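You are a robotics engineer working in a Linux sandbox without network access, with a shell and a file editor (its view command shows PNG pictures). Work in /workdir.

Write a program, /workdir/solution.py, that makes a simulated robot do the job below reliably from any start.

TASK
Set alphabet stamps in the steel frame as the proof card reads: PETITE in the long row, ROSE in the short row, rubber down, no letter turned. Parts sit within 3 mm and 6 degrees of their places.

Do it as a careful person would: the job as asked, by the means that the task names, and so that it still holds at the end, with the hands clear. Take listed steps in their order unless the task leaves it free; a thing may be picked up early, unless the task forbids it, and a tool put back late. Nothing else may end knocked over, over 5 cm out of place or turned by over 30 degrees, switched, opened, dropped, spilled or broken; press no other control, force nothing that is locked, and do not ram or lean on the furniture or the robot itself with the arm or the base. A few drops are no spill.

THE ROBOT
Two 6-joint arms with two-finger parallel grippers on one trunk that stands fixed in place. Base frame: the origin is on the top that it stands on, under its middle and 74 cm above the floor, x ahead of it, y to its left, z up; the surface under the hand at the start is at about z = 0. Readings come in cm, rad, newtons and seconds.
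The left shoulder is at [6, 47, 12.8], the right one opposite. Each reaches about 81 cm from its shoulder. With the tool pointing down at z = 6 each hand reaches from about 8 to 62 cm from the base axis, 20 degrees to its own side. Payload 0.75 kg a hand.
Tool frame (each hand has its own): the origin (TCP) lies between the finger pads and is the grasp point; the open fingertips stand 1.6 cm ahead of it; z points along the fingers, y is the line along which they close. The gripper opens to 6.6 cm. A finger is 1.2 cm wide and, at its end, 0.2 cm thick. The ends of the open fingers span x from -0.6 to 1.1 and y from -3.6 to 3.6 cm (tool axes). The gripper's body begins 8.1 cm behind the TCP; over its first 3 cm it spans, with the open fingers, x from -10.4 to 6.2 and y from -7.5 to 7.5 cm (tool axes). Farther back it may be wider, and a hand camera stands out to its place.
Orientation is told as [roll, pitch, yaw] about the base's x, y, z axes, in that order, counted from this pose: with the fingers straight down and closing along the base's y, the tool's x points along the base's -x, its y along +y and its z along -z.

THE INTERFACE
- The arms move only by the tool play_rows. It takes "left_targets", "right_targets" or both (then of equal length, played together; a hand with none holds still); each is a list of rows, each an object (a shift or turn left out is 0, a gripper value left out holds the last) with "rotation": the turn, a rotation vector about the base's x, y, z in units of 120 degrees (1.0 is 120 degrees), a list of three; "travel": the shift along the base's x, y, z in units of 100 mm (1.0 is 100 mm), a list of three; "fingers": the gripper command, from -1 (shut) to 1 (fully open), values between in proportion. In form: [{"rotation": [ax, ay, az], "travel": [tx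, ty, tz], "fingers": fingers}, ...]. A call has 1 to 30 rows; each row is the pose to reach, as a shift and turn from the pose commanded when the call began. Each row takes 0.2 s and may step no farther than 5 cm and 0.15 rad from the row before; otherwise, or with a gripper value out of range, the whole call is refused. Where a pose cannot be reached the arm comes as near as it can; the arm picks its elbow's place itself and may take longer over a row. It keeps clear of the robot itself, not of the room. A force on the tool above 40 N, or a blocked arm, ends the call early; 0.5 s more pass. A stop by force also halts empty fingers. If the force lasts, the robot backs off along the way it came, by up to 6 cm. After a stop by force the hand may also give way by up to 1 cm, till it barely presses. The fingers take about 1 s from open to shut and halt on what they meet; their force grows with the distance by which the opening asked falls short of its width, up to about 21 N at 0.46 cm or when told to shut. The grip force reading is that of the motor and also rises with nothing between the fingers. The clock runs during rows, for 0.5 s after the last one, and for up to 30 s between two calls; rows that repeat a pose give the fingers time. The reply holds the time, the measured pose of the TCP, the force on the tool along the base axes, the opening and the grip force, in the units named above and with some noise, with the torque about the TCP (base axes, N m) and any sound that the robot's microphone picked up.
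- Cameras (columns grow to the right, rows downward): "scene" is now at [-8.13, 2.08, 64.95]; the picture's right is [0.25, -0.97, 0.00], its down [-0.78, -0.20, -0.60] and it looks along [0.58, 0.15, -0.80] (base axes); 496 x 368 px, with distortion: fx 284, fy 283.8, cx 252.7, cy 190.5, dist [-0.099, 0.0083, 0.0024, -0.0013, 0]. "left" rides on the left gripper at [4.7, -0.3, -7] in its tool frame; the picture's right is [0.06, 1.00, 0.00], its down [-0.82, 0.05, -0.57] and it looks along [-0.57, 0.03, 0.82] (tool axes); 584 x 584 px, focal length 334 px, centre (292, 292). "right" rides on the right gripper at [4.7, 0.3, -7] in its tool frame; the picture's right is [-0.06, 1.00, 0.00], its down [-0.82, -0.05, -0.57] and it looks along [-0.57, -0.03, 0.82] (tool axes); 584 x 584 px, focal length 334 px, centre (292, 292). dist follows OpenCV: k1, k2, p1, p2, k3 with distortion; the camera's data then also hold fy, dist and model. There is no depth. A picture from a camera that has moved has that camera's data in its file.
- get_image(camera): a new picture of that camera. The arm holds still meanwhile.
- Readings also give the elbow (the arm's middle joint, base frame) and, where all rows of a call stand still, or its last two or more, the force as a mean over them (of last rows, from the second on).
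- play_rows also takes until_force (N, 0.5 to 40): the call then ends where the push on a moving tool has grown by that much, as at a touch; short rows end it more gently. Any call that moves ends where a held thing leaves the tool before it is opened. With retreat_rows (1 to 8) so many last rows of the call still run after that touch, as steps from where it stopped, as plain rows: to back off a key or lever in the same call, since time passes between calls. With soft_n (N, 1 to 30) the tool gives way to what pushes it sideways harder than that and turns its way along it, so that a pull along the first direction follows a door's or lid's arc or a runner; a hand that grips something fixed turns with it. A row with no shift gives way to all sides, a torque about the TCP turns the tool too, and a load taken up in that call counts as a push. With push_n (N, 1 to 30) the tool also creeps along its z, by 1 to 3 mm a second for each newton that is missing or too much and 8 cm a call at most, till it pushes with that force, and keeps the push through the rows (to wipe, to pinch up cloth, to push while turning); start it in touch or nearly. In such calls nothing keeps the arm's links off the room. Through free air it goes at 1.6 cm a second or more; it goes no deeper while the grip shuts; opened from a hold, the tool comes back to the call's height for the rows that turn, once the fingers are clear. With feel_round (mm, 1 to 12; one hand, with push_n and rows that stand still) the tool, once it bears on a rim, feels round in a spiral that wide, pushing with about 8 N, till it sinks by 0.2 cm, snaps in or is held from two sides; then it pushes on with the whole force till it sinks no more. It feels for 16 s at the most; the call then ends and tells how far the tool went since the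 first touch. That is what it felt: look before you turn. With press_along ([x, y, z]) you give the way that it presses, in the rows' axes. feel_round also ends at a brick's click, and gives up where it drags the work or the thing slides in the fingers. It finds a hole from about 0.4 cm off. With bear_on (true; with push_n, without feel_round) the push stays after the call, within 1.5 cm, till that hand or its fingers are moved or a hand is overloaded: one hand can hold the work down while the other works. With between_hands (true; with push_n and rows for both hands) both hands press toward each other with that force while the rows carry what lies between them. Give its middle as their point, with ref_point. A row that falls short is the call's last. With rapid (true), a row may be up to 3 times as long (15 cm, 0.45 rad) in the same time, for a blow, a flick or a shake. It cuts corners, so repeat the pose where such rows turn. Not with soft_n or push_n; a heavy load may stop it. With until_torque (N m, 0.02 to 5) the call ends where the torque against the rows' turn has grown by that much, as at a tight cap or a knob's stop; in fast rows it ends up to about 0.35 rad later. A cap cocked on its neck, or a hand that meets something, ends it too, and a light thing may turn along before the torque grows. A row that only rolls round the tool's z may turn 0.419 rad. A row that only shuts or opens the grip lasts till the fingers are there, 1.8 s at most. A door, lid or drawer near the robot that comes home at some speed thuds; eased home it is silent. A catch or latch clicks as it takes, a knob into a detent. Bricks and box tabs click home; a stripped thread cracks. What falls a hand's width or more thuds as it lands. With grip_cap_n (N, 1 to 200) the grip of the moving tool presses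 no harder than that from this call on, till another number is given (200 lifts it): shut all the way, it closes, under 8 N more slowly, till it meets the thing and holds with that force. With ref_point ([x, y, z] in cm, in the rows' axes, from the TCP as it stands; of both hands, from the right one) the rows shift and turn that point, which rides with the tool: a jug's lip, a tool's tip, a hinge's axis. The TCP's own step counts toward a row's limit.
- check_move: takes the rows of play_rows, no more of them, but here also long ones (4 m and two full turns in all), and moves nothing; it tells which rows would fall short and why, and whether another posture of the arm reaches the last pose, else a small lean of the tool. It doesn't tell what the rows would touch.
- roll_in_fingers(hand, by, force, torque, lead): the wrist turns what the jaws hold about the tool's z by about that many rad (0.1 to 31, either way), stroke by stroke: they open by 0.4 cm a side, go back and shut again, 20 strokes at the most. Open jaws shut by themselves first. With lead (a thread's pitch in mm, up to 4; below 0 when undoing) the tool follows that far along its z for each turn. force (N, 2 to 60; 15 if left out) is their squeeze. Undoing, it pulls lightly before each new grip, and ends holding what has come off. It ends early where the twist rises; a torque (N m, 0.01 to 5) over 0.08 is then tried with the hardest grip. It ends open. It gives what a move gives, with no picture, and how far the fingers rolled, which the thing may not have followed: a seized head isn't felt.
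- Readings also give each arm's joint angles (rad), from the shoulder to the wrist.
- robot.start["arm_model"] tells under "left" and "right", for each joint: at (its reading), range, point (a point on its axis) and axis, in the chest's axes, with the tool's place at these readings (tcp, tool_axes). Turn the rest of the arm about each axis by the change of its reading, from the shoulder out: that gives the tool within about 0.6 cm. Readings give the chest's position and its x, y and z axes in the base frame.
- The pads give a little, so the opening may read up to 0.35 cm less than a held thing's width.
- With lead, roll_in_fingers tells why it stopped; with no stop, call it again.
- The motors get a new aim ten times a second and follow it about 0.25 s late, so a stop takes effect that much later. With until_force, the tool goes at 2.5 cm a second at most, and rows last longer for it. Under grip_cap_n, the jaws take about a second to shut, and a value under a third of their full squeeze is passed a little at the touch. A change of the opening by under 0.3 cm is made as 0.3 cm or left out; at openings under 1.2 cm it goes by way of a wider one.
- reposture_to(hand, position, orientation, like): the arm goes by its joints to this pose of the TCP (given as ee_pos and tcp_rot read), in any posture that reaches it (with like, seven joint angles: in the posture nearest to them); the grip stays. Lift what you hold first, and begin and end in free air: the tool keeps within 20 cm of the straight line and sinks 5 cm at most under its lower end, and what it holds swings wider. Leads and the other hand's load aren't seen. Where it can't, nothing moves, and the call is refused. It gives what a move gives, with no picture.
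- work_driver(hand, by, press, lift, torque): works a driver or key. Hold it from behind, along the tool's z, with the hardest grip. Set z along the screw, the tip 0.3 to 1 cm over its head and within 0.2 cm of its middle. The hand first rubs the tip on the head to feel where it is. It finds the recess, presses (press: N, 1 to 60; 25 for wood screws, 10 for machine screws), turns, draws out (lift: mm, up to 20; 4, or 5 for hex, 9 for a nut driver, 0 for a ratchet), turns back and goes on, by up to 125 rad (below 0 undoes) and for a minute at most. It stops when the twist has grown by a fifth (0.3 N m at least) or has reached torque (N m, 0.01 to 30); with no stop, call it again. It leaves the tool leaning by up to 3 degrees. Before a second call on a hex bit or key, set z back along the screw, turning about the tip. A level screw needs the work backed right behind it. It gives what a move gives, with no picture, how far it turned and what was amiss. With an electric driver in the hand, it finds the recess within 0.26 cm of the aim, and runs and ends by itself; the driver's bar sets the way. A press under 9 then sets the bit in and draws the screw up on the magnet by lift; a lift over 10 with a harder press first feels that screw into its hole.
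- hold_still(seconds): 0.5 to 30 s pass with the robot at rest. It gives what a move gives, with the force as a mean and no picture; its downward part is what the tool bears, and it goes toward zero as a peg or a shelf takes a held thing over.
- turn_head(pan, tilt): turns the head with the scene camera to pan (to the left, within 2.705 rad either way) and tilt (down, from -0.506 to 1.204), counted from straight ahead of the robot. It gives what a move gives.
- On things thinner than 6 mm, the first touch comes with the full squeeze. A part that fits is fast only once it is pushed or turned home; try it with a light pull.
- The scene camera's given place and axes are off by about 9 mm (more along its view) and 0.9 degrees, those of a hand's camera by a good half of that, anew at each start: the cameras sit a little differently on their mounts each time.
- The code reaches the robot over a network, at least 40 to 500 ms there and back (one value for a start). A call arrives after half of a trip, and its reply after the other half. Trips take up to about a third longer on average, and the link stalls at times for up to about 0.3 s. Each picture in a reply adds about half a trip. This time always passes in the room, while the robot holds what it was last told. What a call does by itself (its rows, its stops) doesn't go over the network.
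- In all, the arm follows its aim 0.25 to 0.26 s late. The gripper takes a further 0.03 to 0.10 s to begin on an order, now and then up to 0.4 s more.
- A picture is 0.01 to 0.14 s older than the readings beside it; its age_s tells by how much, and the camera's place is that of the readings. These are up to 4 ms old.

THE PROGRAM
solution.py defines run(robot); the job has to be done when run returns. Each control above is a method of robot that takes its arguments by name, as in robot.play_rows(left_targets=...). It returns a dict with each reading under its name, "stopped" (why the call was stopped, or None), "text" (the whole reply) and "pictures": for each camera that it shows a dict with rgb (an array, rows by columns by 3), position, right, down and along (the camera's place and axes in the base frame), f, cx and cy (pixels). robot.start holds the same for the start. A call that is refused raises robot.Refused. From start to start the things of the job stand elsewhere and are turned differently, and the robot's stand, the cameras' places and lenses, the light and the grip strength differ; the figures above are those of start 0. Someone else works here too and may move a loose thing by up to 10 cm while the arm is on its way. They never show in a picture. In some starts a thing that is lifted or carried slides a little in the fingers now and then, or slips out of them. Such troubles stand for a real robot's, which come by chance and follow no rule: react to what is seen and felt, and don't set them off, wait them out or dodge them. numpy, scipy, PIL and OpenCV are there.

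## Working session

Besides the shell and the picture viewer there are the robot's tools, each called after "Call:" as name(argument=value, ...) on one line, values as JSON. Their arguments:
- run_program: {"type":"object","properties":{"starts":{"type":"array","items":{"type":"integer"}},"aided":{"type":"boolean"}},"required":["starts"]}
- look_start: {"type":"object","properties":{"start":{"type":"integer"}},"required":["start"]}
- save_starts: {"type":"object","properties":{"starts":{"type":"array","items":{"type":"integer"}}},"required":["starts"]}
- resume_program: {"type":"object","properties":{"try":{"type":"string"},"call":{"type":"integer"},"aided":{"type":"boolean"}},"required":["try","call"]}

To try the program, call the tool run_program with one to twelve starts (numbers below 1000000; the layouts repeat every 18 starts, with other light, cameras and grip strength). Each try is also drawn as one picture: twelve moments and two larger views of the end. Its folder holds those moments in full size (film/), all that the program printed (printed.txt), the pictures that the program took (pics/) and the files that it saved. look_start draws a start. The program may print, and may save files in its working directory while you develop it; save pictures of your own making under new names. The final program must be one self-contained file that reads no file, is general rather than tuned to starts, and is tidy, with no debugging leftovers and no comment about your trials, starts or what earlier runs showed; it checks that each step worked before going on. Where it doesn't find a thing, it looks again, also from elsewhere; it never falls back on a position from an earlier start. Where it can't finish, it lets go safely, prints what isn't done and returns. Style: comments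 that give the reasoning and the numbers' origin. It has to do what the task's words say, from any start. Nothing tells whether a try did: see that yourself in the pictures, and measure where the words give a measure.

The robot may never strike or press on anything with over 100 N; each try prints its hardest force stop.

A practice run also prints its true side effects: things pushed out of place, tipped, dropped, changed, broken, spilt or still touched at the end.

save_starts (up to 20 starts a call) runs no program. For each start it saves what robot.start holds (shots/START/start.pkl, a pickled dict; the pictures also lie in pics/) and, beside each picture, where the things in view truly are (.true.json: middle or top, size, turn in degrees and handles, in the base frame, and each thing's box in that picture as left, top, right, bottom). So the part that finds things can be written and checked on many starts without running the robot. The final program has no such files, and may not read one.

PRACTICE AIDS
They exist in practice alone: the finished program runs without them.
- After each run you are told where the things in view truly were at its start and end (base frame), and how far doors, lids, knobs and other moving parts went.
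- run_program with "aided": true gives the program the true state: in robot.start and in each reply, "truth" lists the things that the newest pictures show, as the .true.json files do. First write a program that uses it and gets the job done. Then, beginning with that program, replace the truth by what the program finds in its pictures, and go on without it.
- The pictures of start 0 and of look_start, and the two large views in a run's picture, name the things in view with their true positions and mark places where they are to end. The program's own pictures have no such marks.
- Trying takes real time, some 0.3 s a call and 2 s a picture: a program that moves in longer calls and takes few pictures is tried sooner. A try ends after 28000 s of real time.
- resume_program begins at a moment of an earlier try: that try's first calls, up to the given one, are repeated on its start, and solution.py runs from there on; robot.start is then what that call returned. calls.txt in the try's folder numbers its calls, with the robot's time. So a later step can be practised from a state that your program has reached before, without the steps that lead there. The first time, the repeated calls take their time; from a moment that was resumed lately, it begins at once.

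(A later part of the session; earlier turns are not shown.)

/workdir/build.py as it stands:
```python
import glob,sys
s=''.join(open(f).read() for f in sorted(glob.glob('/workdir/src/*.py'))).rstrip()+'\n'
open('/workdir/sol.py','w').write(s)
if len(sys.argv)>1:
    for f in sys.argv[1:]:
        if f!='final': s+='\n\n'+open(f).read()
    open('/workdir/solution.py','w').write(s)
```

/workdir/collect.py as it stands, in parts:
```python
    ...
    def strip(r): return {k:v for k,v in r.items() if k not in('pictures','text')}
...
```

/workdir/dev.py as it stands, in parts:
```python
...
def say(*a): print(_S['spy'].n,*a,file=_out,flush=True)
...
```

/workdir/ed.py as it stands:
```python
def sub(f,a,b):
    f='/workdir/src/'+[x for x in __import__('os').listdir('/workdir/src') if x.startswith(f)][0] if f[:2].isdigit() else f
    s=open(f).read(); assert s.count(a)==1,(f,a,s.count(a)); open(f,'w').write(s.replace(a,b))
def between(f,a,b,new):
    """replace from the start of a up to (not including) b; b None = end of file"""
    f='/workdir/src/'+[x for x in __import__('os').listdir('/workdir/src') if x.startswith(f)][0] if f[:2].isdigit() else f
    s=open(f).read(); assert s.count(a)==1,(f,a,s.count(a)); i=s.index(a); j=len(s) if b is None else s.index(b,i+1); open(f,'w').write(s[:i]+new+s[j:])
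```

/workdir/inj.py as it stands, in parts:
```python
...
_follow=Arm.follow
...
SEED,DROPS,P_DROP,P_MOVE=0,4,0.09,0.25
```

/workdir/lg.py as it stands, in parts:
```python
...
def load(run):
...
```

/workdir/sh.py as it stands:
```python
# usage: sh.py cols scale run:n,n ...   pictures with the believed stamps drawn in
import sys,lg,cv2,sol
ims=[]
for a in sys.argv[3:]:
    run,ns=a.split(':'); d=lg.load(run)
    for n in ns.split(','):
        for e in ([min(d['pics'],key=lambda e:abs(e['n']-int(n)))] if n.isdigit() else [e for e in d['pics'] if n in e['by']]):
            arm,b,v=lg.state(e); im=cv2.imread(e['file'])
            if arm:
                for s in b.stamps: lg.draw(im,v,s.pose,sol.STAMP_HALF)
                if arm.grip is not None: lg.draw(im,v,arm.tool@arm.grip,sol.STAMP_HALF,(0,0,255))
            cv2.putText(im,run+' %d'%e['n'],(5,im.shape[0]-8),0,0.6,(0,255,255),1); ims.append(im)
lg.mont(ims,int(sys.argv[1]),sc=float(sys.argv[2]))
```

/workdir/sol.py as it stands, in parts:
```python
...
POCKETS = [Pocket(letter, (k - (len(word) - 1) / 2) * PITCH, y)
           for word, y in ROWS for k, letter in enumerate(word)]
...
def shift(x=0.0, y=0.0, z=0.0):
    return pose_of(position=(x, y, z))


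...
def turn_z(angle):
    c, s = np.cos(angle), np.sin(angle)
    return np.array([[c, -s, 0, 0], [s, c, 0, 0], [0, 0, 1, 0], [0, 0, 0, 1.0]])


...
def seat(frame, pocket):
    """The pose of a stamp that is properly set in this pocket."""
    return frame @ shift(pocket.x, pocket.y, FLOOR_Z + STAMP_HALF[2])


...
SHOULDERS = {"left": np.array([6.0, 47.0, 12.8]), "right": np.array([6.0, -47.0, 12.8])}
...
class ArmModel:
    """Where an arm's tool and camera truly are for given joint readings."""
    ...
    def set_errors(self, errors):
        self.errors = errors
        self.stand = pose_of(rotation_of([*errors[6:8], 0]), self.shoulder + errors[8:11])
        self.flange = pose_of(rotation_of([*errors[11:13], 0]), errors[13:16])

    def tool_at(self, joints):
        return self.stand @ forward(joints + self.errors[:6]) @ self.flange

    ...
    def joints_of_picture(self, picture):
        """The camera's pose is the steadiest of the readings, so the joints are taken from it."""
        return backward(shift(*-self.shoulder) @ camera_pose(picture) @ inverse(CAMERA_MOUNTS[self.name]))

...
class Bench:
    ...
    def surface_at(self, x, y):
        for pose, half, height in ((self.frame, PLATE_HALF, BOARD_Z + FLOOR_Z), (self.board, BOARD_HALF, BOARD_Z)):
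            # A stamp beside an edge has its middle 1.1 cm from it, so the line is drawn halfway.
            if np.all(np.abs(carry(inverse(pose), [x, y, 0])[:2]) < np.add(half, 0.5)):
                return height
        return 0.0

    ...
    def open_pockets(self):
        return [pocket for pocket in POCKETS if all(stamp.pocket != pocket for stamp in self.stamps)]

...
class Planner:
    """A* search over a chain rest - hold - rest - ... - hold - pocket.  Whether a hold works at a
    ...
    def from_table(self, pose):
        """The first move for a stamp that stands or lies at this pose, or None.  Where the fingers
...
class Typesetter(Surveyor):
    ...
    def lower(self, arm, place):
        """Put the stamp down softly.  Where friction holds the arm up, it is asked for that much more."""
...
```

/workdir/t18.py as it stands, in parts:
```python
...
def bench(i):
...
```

```bash
cd /workdir && export OMP_NUM_THREADS=1 OPENBLAS_NUM_THREADS=1 && python3 - <<'EOF'
import pickle
from sol import *
arms=[ArmModel(n) for n in SHOULDERS]
for k,b,s in pickle.load(open('strays.pkl','rb')):
    if k in (35,36):
        b.stamps=[x for x in b.stamps if x is s or x.pocket or b.surface_at(*x.pose[:2,3])<1]
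        print(k,bool(Planner(arms,b,s,b.open_pockets()[-1],[]).from_table(s.pose)))
from ed import *
s=open('inj.py').read()
if 'OVER' not in s:
    between('inj.py','    if self.grip is not None and','        say(','''    ks=[k for k in range(2,len(path)) if not OVER or _S['job'].bench.surface_at(*path[k-1][:2,3])>1] if self.grip is not None else []
    if ks and self.gap>1.5 and _S['drops']<DROPS and r.random()<P_DROP*len(ks)/10:
        k=int(r.choice(ks)); _follow(self,path[:k],gap,**o); _S['drops']+=1
''')
    between('inj.py','SEED,DROPS,P_DROP,P_MOVE=',None,'SEED,DROPS,P_DROP,P_MOVE,OVER=0,3,0.12,0.0,True\n')
EOF
python3 build.py dev.py inj.py; cat > res.py <<'EOF'
# verdict from the truth in the last pictures of an aided run: res.py RUNNO
import sys,glob,lg,numpy as np
from sol import *
for r in sorted(glob.glob(f'runs/{sys.argv[1]}_*')):
    d=lg.load(r.split('/')[1]); T=[e for e in d['pics'] if e['truth']][-1]['truth']
    f=[t for t in T if 'frame' in t['name']]; out=''
    if f:
        F=shift(*f[0]['centre'][:2],.6)@turn_z(np.radians(f[0]['yaw']))
        for p in POCKETS:
            ok=[t for t in T if t['name']==f'letter {p.letter.lower()} stamp' and np.linalg.norm(t['centre']-seat(F,p)[:3,3])<.3 and abs((t['yaw']-f[0]['yaw']+180)%360-180)<6 and t['tilt']<6]
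            out+=p.letter if ok else '_'
    print(r,out,open(r+'/printed.txt').read().strip()[-150:],open(r+'/log.txt').read().split('\n')[-2])
EOF
```

```text
35 True
36 True
```

Call:
run_program(starts=[49,1,8,16,22,7], aided=true)

```text
start 49: the program ran to its end; ended at 2223 s after 1530 calls; force stops 0; side effects: none; picture: runs/021_start49/film.png
truly, at the start (base frame, cm): steel stamp frame middle [28.5, 4.3, 1.8], turned -4.0 degrees; letter p stamp middle [46.3, 27.2, 2.9], turned -1.0 degrees; letter e stamp middle [46.6, -24.9, 2.9], turned 80.0 degrees; letter t stamp middle [44.7, 32.2, 2.9], turned 57.0 degrees; letter i stamp middle [43.6, -9.1, 2.9], turned -116.0 degrees; letter t stamp middle [31.2, 41.5, 2.9], turned 7.0 degrees; letter e stamp middle [30.9, -12.2, 2.9], turned -90.0 degrees; letter r stamp middle [14.1, 31.0, 2.3], turned 27.0 degrees; letter o stamp middle [24.7, -26.1, 2.9], turned 8.0 degrees; letter s stamp middle [42.7, 25.1, 2.9], turned 78.0 degrees; letter e stamp middle [38.1, -15.0, 2.9], turned 99.0 degrees; proof card middle [45.1, 7.0, 6.8], turned -90.0 degrees; green craft board middle [35.0, 7.0, 0.3], turned -90.0 degrees; letter c stamp middle [32.0, -8.0, 2.9], turned 170.0 degrees; letter l stamp middle [26.0, 22.0, 2.9], turned 7.0 degrees; letter q stamp middle [26.0, -14.0, 2.9], turned 89.0 degrees
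truly, at the end (base frame, cm): steel stamp frame middle [28.5, 4.3, 1.8], turned -4.0 degrees; letter p stamp middle [22.2, 8.3, 3.7], turned -4.0 degrees; letter e stamp middle [32.1, -5.4, 1.7], turned -5.0 degrees; letter t stamp middle [27.4, 7.9, 3.7], turned -4.0 degrees; letter i stamp middle [30.0, 7.7, 3.7], turned -4.0 degrees; letter t stamp middle [32.6, 7.5, 3.7], turned -4.0 degrees; letter e stamp middle [35.2, 7.4, 3.7], turned -3.0 degrees; letter r stamp middle [24.4, 2.3, 3.7], turned -4.0 degrees; letter o stamp middle [27.0, 2.1, 3.7], turned -4.0 degrees; letter s stamp middle [29.6, 1.9, 3.7], turned -4.0 degrees; letter e stamp middle [24.8, 8.0, 3.7], turned -4.0 degrees; keepsake box middle [34.5, -55.0, 2.4], turned -90.0 degrees; letter f stamp middle [32.0, 28.0, 2.9], turned 84.0 degrees; letter b stamp middle [26.0, 28.0, 2.9], turned 81.0 degrees; letter l stamp middle [26.0, 22.0, 2.9], turned 7.0 degrees; keepsake lid middle [59.0, -55.0, 1.9], turned -90.0 degrees
Not done: the rows read PETITE and ROS_.  Last trouble: the E has gone missing.

start 1: the program ran to its end; ended at 576 s after 533 calls; force stops 0; side effects: none; picture: runs/021_start1/film.png
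truly, at the start (base frame, cm): steel stamp frame middle [29.4, -3.0, 1.8], turned -90.0 degrees; letter p stamp middle [38.0, 12.0, 2.9], turned 90.0 degrees; letter e stamp middle [47.2, -25.5, 2.9], turned 123.0 degrees; letter t stamp middle [40.8, 26.6, 2.9], turned 28.0 degrees; letter i stamp middle [43.4, -16.8, 2.9], turned 165.0 degrees; letter t stamp middle [20.6, 12.2, 2.9], turned -37.0 degrees; letter e stamp middle [37.5, -25.0, 2.9], turned 64.0 degrees; letter r stamp middle [18.0, 33.4, 2.3], turned 77.0 degrees; letter o stamp middle [16.2, -26.9, 2.3], turned 73.0 degrees; letter s stamp middle [45.1, 14.8, 2.9], turned -51.0 degrees; letter e stamp middle [21.5, -21.6, 2.9], turned -9.0 degrees; letter q stamp middle [26.0, -24.0, 2.9], turned 89.0 degrees; napkin middle [54.9, 58.5, 2.5], its own corners [[57.9, 67.7, 0.2], [52.7, 61.9, 1.0], [56.8, 46.8, 0.0], [61.9, 49.4, 4.8]], 18% lying open; letter c stamp middle [32.0, -18.0, 2.9], turned 170.0 degrees; keepsake box middle [34.5, -65.0, 2.4], turned -90.0 degrees; letter f stamp middle [32.0, 18.0, 2.9], turned 84.0 degrees
truly, at the end (base frame, cm): steel stamp frame middle [29.4, -3.0, 1.8], turned -90.0 degrees; letter p stamp middle [32.9, 3.5, 3.7], turned -90.0 degrees; letter e stamp middle [32.9, -9.5, 3.7], turned -91.0 degrees; letter t stamp middle [32.9, -1.7, 3.7], turned -90.0 degrees; letter i stamp middle [32.9, -4.3, 3.7], turned -89.0 degrees; letter t stamp middle [32.9, -6.9, 3.7], turned -90.0 degrees; letter e stamp middle [32.9, 0.9, 3.7], turned -90.0 degrees; letter r stamp middle [27.1, 0.9, 3.7], turned -90.0 degrees; letter o stamp middle [27.1, -1.7, 3.7], turned -90.0 degrees; letter s stamp middle [27.1, -4.3, 3.7], turned -90.0 degrees; letter e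 stamp middle [27.1, -6.9, 3.7], turned -90.0 degrees; keepsake box middle [34.5, -65.0, 2.4], turned -90.0 degrees; letter q stamp middle [26.0, -24.0, 2.9], turned 89.0 degrees; napkin middle [54.9, 58.5, 2.5], its own corners [[57.9, 67.7, 0.2], [52.7, 61.9, 1.0], [56.8, 46.8, 0.0], [61.9, 49.4, 4.8]], 18% lying open; letter f stamp middle [32.0, 18.0, 2.9], turned 84.0 degrees; letter c stamp middle [32.0, -18.0, 2.9], turned 170.0 degrees
PETITE and ROSE are set.

start 8: the program ran to its end; ended at 577 s after 502 calls; force stops 0; side effects: none; picture: runs/021_start8/film.png
truly, at the start (base frame, cm): steel stamp frame middle [29.4, 7.0, 1.8], turned -90.0 degrees; letter p stamp middle [37.3, 21.4, 2.9], turned 14.0 degrees; letter e stamp middle [37.3, -27.5, 2.9], turned -63.0 degrees; letter t stamp middle [45.0, 36.7, 2.9], turned -136.0 degrees; letter i stamp middle [40.9, -14.0, 2.9], turned 28.0 degrees; letter t stamp middle [32.5, 34.8, 2.9], turned -109.0 degrees; letter e stamp middle [34.2, -18.0, 2.9], turned -101.0 degrees; letter r stamp middle [26.7, 39.3, 2.9], turned 95.0 degrees; letter o stamp middle [15.2, -21.7, 2.3], turned -169.0 degrees; letter s stamp middle [46.1, 27.7, 2.9], turned 16.0 degrees; letter e stamp middle [27.0, -6.9, 2.9], turned -170.0 degrees; proof card middle [45.1, 7.0, 6.8], turned -90.0 degrees; green craft board middle [35.0, 7.0, 0.3], turned -90.0 degrees; letter c stamp middle [32.0, -8.0, 2.9], turned 170.0 degrees; letter q stamp middle [26.0, -14.0, 2.9], turned 89.0 degrees; letter l stamp middle [26.0, 22.0, 2.9], turned 7.0 degrees
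truly, at the end (base frame, cm): steel stamp frame middle [29.4, 7.0, 1.8], turned -90.0 degrees; letter p stamp middle [32.9, 13.5, 3.7], turned -90.0 degrees; letter e stamp middle [32.9, 10.9, 3.7], turned -90.0 degrees; letter t stamp middle [32.9, 8.3, 3.7], turned -90.0 degrees; letter i stamp middle [32.9, 5.7, 3.7], turned -90.0 degrees; letter t stamp middle [32.9, 3.1, 3.7], turned -90.0 degrees; letter e stamp middle [32.9, 0.5, 3.7], turned -90.0 degrees; letter r stamp middle [27.1, 10.9, 3.7], turned -89.0 degrees; letter o stamp middle [27.1, 8.3, 3.7], turned -90.0 degrees; letter s stamp middle [27.1, 5.7, 3.7], turned -90.0 degrees; letter e stamp middle [27.1, 3.1, 3.7], turned -90.0 degrees; keepsake box middle [34.5, -55.0, 2.4], turned -90.0 degrees; letter f stamp middle [32.0, 28.0, 2.9], turned 84.0 degrees; letter b stamp middle [26.0, 28.0, 2.9], turned 81.0 degrees; letter l stamp middle [26.0, 22.0, 2.9], turned 7.0 degrees; keepsake lid middle [59.0, -55.0, 1.9], turned -90.0 degrees
PETITE and ROSE are set.

start 16: the program ran to its end; ended at 885 s after 697 calls; force stops 0; side effects: none; picture: runs/021_start16/film.png
truly, at the start (base frame, cm): steel stamp frame middle [29.4, 7.0, 1.8], turned -90.0 degrees; letter p stamp middle [40.4, 24.2, 2.9], turned 107.0 degrees; letter e stamp middle [33.9, 19.9, 2.9], turned 126.0 degrees; letter t stamp middle [42.8, 32.5, 2.9], turned -123.0 degrees; letter i stamp middle [36.8, -11.2, 2.9], turned 35.0 degrees; letter t stamp middle [16.6, 23.2, 1.1], turned 93.0 degrees; letter e stamp middle [34.0, -25.8, 2.9], turned 40.0 degrees; letter r stamp middle [16.9, 37.1, 2.3], turned 59.0 degrees; letter o stamp middle [22.6, -21.6, 2.9], turned 36.0 degrees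; letter s stamp middle [38.0, 28.0, 2.9], turned -90.0 degrees; letter e stamp middle [44.4, -22.3, 2.9], turned -69.0 degrees; letter q stamp middle [26.0, -14.0, 2.9], turned 89.0 degrees; letter c stamp middle [32.0, -8.0, 2.9], turned 170.0 degrees; green craft board middle [35.0, 7.0, 0.3], turned -90.0 degrees; letter l stamp middle [26.0, 22.0, 2.9], turned 7.0 degrees; proof card middle [45.1, 7.0, 6.8], turned -90.0 degrees
truly, at the end (base frame, cm): steel stamp frame middle [29.4, 7.0, 1.8], turned -90.0 degrees; letter p stamp middle [32.9, 13.5, 3.7], turned -90.0 degrees; letter e stamp middle [32.9, 10.9, 3.7], turned -90.0 degrees; letter t stamp middle [32.9, 8.3, 3.7], turned -90.0 degrees; letter i stamp middle [32.9, 5.8, 3.7], turned -90.0 degrees; letter t stamp middle [32.9, 3.1, 3.7], turned -90.0 degrees; letter e stamp middle [27.1, 3.1, 3.7], turned -89.0 degrees; letter r stamp middle [27.1, 10.9, 3.7], turned -90.0 degrees; letter o stamp middle [27.1, 8.3, 3.7], turned -90.0 degrees; letter s stamp middle [27.1, 5.7, 3.7], turned -90.0 degrees; letter e stamp middle [32.9, 0.5, 3.7], turned -90.0 degrees; keepsake box middle [34.5, -55.0, 2.4], turned -90.0 degrees; letter f stamp middle [32.0, 28.0, 2.9], turned 84.0 degrees; letter b stamp middle [26.0, 28.0, 2.9], turned 81.0 degrees; letter l stamp middle [26.0, 22.0, 2.9], turned 7.0 degrees; keepsake lid middle [59.0, -55.0, 1.9], turned -90.0 degrees
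PETITE and ROSE are set.

start 22: the program ran to its end; ended at 619 s after 452 calls; force stops 0; side effects: none; picture: runs/021_start22/film.png
truly, at the start (base frame, cm): steel stamp frame middle [29.4, 22.0, 1.8], turned -90.0 degrees; letter p stamp middle [40.5, 42.1, 2.9], turned 43.0 degrees; letter e stamp middle [33.4, -12.6, 2.9], turned 125.0 degrees; letter t stamp middle [42.4, 56.7, 2.9], turned -145.0 degrees; letter i stamp middle [45.5, 8.1, 2.9], turned 39.0 degrees; letter t stamp middle [46.8, 44.9, 2.9], turned -167.0 degrees; letter e stamp middle [26.9, 7.1, 2.9], turned -146.0 degrees; letter r stamp middle [28.3, 55.3, 2.9], turned 168.0 degrees; letter o stamp middle [23.5, -8.9, 2.9], turned 89.0 degrees; letter s stamp middle [47.2, 38.6, 2.9], turned 140.0 degrees; letter e stamp middle [39.8, -1.9, 2.9], turned -137.0 degrees; proof card middle [45.1, 22.0, 6.8], turned -90.0 degrees; green craft board middle [35.0, 22.0, 0.3], turned -90.0 degrees; letter q stamp middle [26.0, 1.0, 2.9], turned 89.0 degrees; letter c stamp middle [32.0, 7.0, 2.9], turned 170.0 degrees; letter l stamp middle [26.0, 37.0, 2.9], turned 7.0 degrees
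truly, at the end (base frame, cm): steel stamp frame middle [29.4, 22.0, 1.8], turned -90.0 degrees; letter p stamp middle [32.9, 28.5, 3.7], turned -90.0 degrees; letter e stamp middle [32.9, 15.5, 3.7], turned -90.0 degrees; letter t stamp middle [32.9, 23.3, 3.7], turned -90.0 degrees; letter i stamp middle [32.9, 20.7, 3.7], turned -89.0 degrees; letter t stamp middle [32.9, 18.1, 3.7], turned -90.0 degrees; letter e stamp middle [32.9, 25.9, 3.7], turned -90.0 degrees; letter r stamp middle [27.1, 25.9, 3.7], turned -90.0 degrees; letter o stamp middle [27.1, 23.3, 3.7], turned -90.0 degrees; letter s stamp middle [27.1, 20.7, 3.7], turned -90.0 degrees; letter e stamp middle [27.1, 18.1, 3.7], turned -90.0 degrees; letter f stamp middle [32.0, 43.0, 2.9], turned 84.0 degrees; letter b stamp middle [26.0, 43.0, 2.9], turned 81.0 degrees; keepsake box middle [34.5, -40.0, 2.4], turned -90.0 degrees; letter l stamp middle [26.0, 37.0, 2.9], turned 7.0 degrees; proof card middle [45.1, 22.0, 6.8], turned -90.0 degrees
PETITE and ROSE are set.

start 7: the program ran to its end; ended at 522 s after 516 calls; force stops 0; side effects: none; picture: runs/021_start7/film.png
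truly, at the start (base frame, cm): steel stamp frame middle [29.4, 17.0, 1.8], turned -90.0 degrees; letter p stamp middle [36.4, 38.6, 2.9], turned 176.0 degrees; letter e stamp middle [46.3, -7.1, 2.9], turned 133.0 degrees; letter t stamp middle [17.7, 36.4, 1.1], turned 115.0 degrees; letter i stamp middle [38.7, -0.5, 2.9], turned 15.0 degrees; letter t stamp middle [36.5, 43.4, 2.9], turned 91.0 degrees; letter e stamp middle [31.5, -12.2, 2.9], turned 124.0 degrees; letter r stamp middle [28.3, 48.9, 2.9], turned 118.0 degrees; letter o stamp middle [16.5, -7.7, 2.3], turned -132.0 degrees; letter s stamp middle [46.7, 35.8, 2.9], turned -126.0 degrees; letter e stamp middle [34.2, -7.8, 2.9], turned -180.0 degrees; green craft board middle [35.0, 17.0, 0.3], turned -90.0 degrees; letter c stamp middle [32.0, 2.0, 2.9], turned 170.0 degrees; proof card middle [45.1, 17.0, 6.8], turned -90.0 degrees; letter q stamp middle [26.0, -4.0, 2.9], turned 89.0 degrees; letter l stamp middle [26.0, 32.0, 2.9], turned 7.0 degrees
truly, at the end (base frame, cm): steel stamp frame middle [29.4, 17.0, 1.8], turned -90.0 degrees; letter p stamp middle [32.9, 23.5, 3.7], turned -90.0 degrees; letter e stamp middle [32.9, 20.9, 3.7], turned -90.0 degrees; letter t stamp middle [32.9, 13.1, 3.7], turned -90.0 degrees; letter i stamp middle [32.9, 15.7, 3.7], turned -90.0 degrees; letter t stamp middle [32.9, 18.3, 3.7], turned -90.0 degrees; letter e stamp middle [27.1, 13.1, 3.7], turned -90.0 degrees; letter r stamp middle [27.1, 20.9, 3.7], turned -90.0 degrees; letter o stamp middle [27.1, 18.3, 3.7], turned -90.0 degrees; letter s stamp middle [27.1, 15.7, 3.7], turned -90.0 degrees; letter e stamp middle [32.9, 10.5, 3.7], turned -90.0 degrees; keepsake box middle [34.5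, -45.0, 2.4], turned -90.0 degrees; letter f stamp middle [32.0, 38.0, 2.9], turned 84.0 degrees; letter b stamp middle [26.0, 38.0, 2.9], turned 81.0 degrees; letter l stamp middle [26.0, 32.0, 2.9], turned 7.0 degrees; keepsake lid middle [59.0, -45.0, 1.9], turned -90.0 degrees
PETITE and ROSE are set.
```

```bash
cd /workdir && export OMP_NUM_THREADS=1 OPENBLAS_NUM_THREADS=1 && python3 res.py 021; cat tr.sh; H=30 W=130 ./tr.sh 021 | grep -v "injected drop\|study_grip>lose\|SEARCH_NEAR"
```

```text
runs/021_start1 PETITEROSE PETITE and ROSE are set. 533 cpu 18 clock 575.7
runs/021_start16 PETITEROSE PETITE and ROSE are set. 697 cpu 34 clock 884.4
runs/021_start22 PETITEROSE PETITE and ROSE are set. 452 cpu 18 clock 619.2
runs/021_start49 PETITEROS_ Not done: the rows read PETITE and ROS_.  Last trouble: the E has gone missing. 1530 cpu 181 clock 2222.8
runs/021_start7 PETITEROSE PETITE and ROSE are set. 516 cpu 37 clock 522.4
runs/021_start8 PETITEROSE PETITE and ROSE are set. 502 cpu 18 clock 577.1
#!/bin/bash
# troubles of all starts of a run
for r in runs/$1_*; do echo "== $r"; grep -E "INJECT|TROUBLE|UPDATE|TEXT|STOPPED|SEARCH|FRAME|cpu" $r/log.txt | sed -E "s/Trouble //; s/', '/>/g" | cut -c1-${W:-150} | awk '{k=$0; sub(/^[0-9]+ /,"",k); c[k]++; if(c[k]<=3) print}' | head -${H:-14}; done
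== runs/021_start1
142 INJECT drop E [32.53  0.94  4.88]
324 TROUBLE the planned place no longer fits ['deliver']
533 cpu 18 clock 575.7
== runs/021_start16
236 INJECT drop I [28.99  1.78 11.29]
246   UPDATE gone [] new ['I(28.8,1.7,5.4|-162|0)']
289 INJECT drop I [31.75  3.93 11.99]
315   UPDATE gone [] new ['None(30.1,4.4,2.5|-86|90)']
322   UPDATE gone [] new ['I(27.1,4.6,3.3|89|2)']
325   UPDATE gone ['I(27.1,4.6,3.3|89|2)'] new []
333 INJECT drop I [24.18  4.76 23.35]
334 TEXT heard: thud
350   UPDATE gone [] new ['None(15.3,18.8,1.1|155|88)']
697 cpu 34 clock 884.4
== runs/021_start22
330 INJECT drop O [27.15 23.34  7.58]
338   UPDATE gone [] new ['O(27.1,23.3,3.7|-89|0)']
452 cpu 18 clock 619.2
== runs/021_start49
1 TEXT left hand out of reach, approached as far as the arm can: row 2 (row 2: the arm is stretched; short by 0.3 cm and 0.0 rad)
166 TROUBLE the stamp does not go in ['deliver>insert']
493 INJECT drop E [32.57  1.55 12.64]
537 TROUBLE the None has gone missing ['fetch>fetch>pick>look_before_reaching>lose']
570 TROUBLE the E has gone missing ['fetch>fetch>pick>look_before_reaching>lose']
603 TROUBLE the E has gone missing ['fetch>fetch>pick>look_before_reaching>lose']
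636 TROUBLE the E has gone missing ['fetch>fetch>pick>look_before_reaching>lose']
== runs/021_start7
448 INJECT drop S [26.78 15.93  6.1 ]
456   UPDATE gone [] new ['S(26.6,15.9,3.7|-89|0)']
516 cpu 37 clock 522.4
== runs/021_start8
1 TEXT left hand out of reach, approached as far as the arm can: row 2 (row 2: the arm is stretched; short by 0.4 cm and 0.0 rad)
439 INJECT drop E [27.19  2.59 12.41]
449   UPDATE gone [] new ['E(27.2,3.8,4.9|-87|0)']
467   UPDATE gone [] new ['I(33.2,5.6,5.8|-90|0)>T(33.2,8.0,5.6|-91|0)']
471   UPDATE gone ['I(33.2,5.6,5.8|-90|0)'] new []
502 cpu 18 clock 577.1
```

```bash
cd /workdir && export OMP_NUM_THREADS=1 OPENBLAS_NUM_THREADS=1; awk '($1>=128 && $1<=166) || ($1>=496 && $1<=571)' runs/021_start49/log.txt | cut -c1-125 | awk 'NR<=11 || NR>19'; awk '$1>=440 && $1<=480' runs/021_start8/log.txt | cut -c1-125; python3 sh.py 4 0.6 021_start49:141,537 021_start8:467 021_start16:322
```

```text
131   grip [-0.31  4.83  0.07] [1.49 0.07 1.3 ] 2.09
131 INSERT E right [-3.9  3.5] turn 0 cam +1
133     foot [ 0.57  0.51 37.15] rot [ 0.4  0.2 -0.1] sh 0.93 n 220 F [1.6, 9.2, 0.7]
135     foot [ 0.16  0.74 23.11] rot [ 0.5  0.3 -0.2] sh 0.94 n 215 F [0.0, 0.1, 2.3]
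137     foot [ 1.23  0.2  14.37] rot [ 0.4 -0.2 -0.3] sh 0.96 n 202 F [0.1, 4.2, 9.3]
139     foot [-0.31 -1.74 27.19] rot [-0.   0.2 -0.1] sh 0.91 n 211 F [0.5, 1.8, -3.3]
141     foot [-0.3  -1.16 20.36] rot [0.1 0.1 0. ] sh 0.93 n 209 F [-0.9, -5.2, 0.9]
143     foot [ 0.26  0.46 14.37] rot [ 0.3 -0.   0.1] sh 0.97 n 213 F [0.4, 1.0, 5.7]
145     foot [-0.25 -0.14 31.75] rot [ 0.1  0.2 -0.2] sh 0.92 n 218 F [-1.6, -10.2, -0.9]
147     foot [-0.08  1.54 21.89] rot [ 0.4  0.1 -0.1] sh 0.94 n 216 F [0.4, 1.0, 2.1]
149     foot [ 0.43 -1.33 26.26] rot [-0.2  0.1 -0. ] sh 0.92 n 208 F [0.1, 2.0, -3.1]
166 TROUBLE Trouble the stamp does not go in ['deliver', 'insert']
498 TROUBLE Trouble the E has gone missing ['deliver', 'study_grip', 'lose']
498 SEARCH_NEAR [32.17  1.7  18.29]
524 INSPECT None(32.3,-5.3,1.8|-4|90)
528   read None(32.3,-5.3,1.8|-4|90) 10.5
528 INSPECT None(32.3,-5.3,1.8|-4|90)
531   read None(32.3,-5.3,1.8|-4|90) 10.5
536 PICK None(32.3,-5.3,1.8|-4|90) right gap 3.4 pitch 90 lean 2
537 TROUBLE Trouble the None has gone missing ['fetch', 'fetch', 'pick', 'look_before_reaching', 'lose']
537 SEARCH_NEAR [32.33 -5.29  1.84]
558 INSPECT None(32.3,-5.4,1.7|-107|92)
564   read E(32.3,-5.4,1.6|-5|90) 16.9
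569 PICK E(32.3,-5.4,1.6|-5|90) right gap 3.4 pitch 90 lean 0
570 TROUBLE Trouble the E has gone missing ['fetch', 'fetch', 'pick', 'look_before_reaching', 'lose']
570 SEARCH_NEAR [32.33 -5.43  1.64]
441 TROUBLE Trouble injected drop ['deliver', 'approach', 'travel', 'follow']
444 TROUBLE Trouble the E has gone missing ['deliver', 'study_grip', 'lose']
444 SEARCH_NEAR [27.27  2.93 17.98]
449   UPDATE gone [] new ['E(27.2,3.8,4.9|-87|0)']
467   UPDATE gone [] new ['I(33.2,5.6,5.8|-90|0)', 'T(33.2,8.0,5.6|-91|0)']
470 PICK E(27.2,3.0,4.9|-91|19) left gap 3.4 pitch 15 lean 4
471   UPDATE gone ['I(33.2,5.6,5.8|-90|0)'] new []
479   grip [ 0.14 -0.1  -0.15] [-0.95 -0.01  0.81] 2.09
```

View /workdir/v/a.png

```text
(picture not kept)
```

```bash
cd /workdir && export OMP_NUM_THREADS=1 OPENBLAS_NUM_THREADS=1
cat > t37.py <<'EOF'
# insertions by grip pitch: retries and true tilt
import lg,glob,numpy as np,collections,pickle
from sol import *
R=collections.defaultdict(list); keep=[]
for f in sorted(glob.glob('runs/01[6-9]_*/log.txt')+glob.glob('runs/02*/log.txt')):
    run=f.split('/')[1]; L=open(f).read().split('\n'); d=lg.load(run)
    for i,l in enumerate(L):
        if 'INSERT' in l:
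            n=int(l.split()[0]); k=0
            while 'foot' in L[i+1+k] and 'TROUBLE' not in L[i+1+k]: k+=1
            j=next((j for j,e in enumerate(d['pics']) if e['n']>n)); e=d['pics'][j]
            if not e['arm'] or e['arm']['grip'] is None or not e['truth'] or k==0: continue
            g=e['arm']['grip']; a=ArmModel(e['h']); a.set_errors(e['arm']['errors']); p=a.tool_at(a.joints_of_picture(e['cam']))@g
            t=min([t for t in e['truth'] if 'letter' in t['name']],key=lambda t:np.linalg.norm(t['centre']-p[:3,3]))
            pitch=int(round(np.degrees(np.arcsin(g[0,2]))/14))*14
            R[pitch].append((k,t['tilt']))
            if pitch>=14: keep.append((run,n,d['pics'][j-3:j+1]))
            if (t['tilt']>=3 or k>8) and not (run=='019_start49' and n>600): print(run,n,e['h'],'pitch',pitch,'foots',k,'true tilt',t['tilt'],'bel %.1f'%np.degrees(np.arccos(p[2,2])))
for p,r in sorted(R.items()): r=np.array(r); print(p,len(r),'retried',(r[:,0]>4).sum(),'tilt',np.bincount(r[:,1]))
pickle.dump(keep,open('axial.pkl','wb'))
EOF
python3 t37.py
```

```text
016_start19 150 right pitch 0 foots 9 true tilt 0 bel 0.5
016_start19 194 left pitch 0 foots 15 true tilt 0 bel 0.5
016_start23 257 right pitch -28 foots 12 true tilt 0 bel 0.4
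017_start28 312 right pitch 0 foots 13 true tilt 0 bel 0.4
017_start33 272 right pitch -14 foots 10 true tilt 1 bel 0.9
017_start35 407 right pitch -28 foots 20 true tilt 0 bel 0.2
018_start20002 204 left pitch 28 foots 6 true tilt 4 bel 0.1
018_start20002 223 left pitch 28 foots 6 true tilt 3 bel 0.3
018_start300003 102 left pitch 0 foots 11 true tilt 0 bel 0.2
018_start5005 106 left pitch 0 foots 11 true tilt 0 bel 0.4
018_start5005 400 right pitch 0 foots 10 true tilt 0 bel 0.3
018_start70007 499 left pitch 0 foots 12 true tilt 1 bel 0.2
018_start70007 586 right pitch 14 foots 8 true tilt 3 bel 1.2
019_start39 232 right pitch -28 foots 13 true tilt 0 bel 0.2
019_start49 283 right pitch 28 foots 16 true tilt 6 bel 0.3
020_start13 132 right pitch 28 foots 14 true tilt 6 bel 0.2
021_start1 184 left pitch 0 foots 9 true tilt 0 bel 0.5
021_start1 329 left pitch 14 foots 9 true tilt 3 bel 0.9
021_start49 131 right pitch 28 foots 17 true tilt 6 bel 0.3
021_start8 358 right pitch -14 foots 10 true tilt 1 bel 0.6
-28 34 retried 22 tilt [20 12  2]
-14 34 retried 20 tilt [10 23  1]
0 308 retried 79 tilt [173 126   9]
14 21 retried 9 tilt [11  8  0  2]
28 7 retried 6 tilt [1 0 1 1 1 0 3]
```

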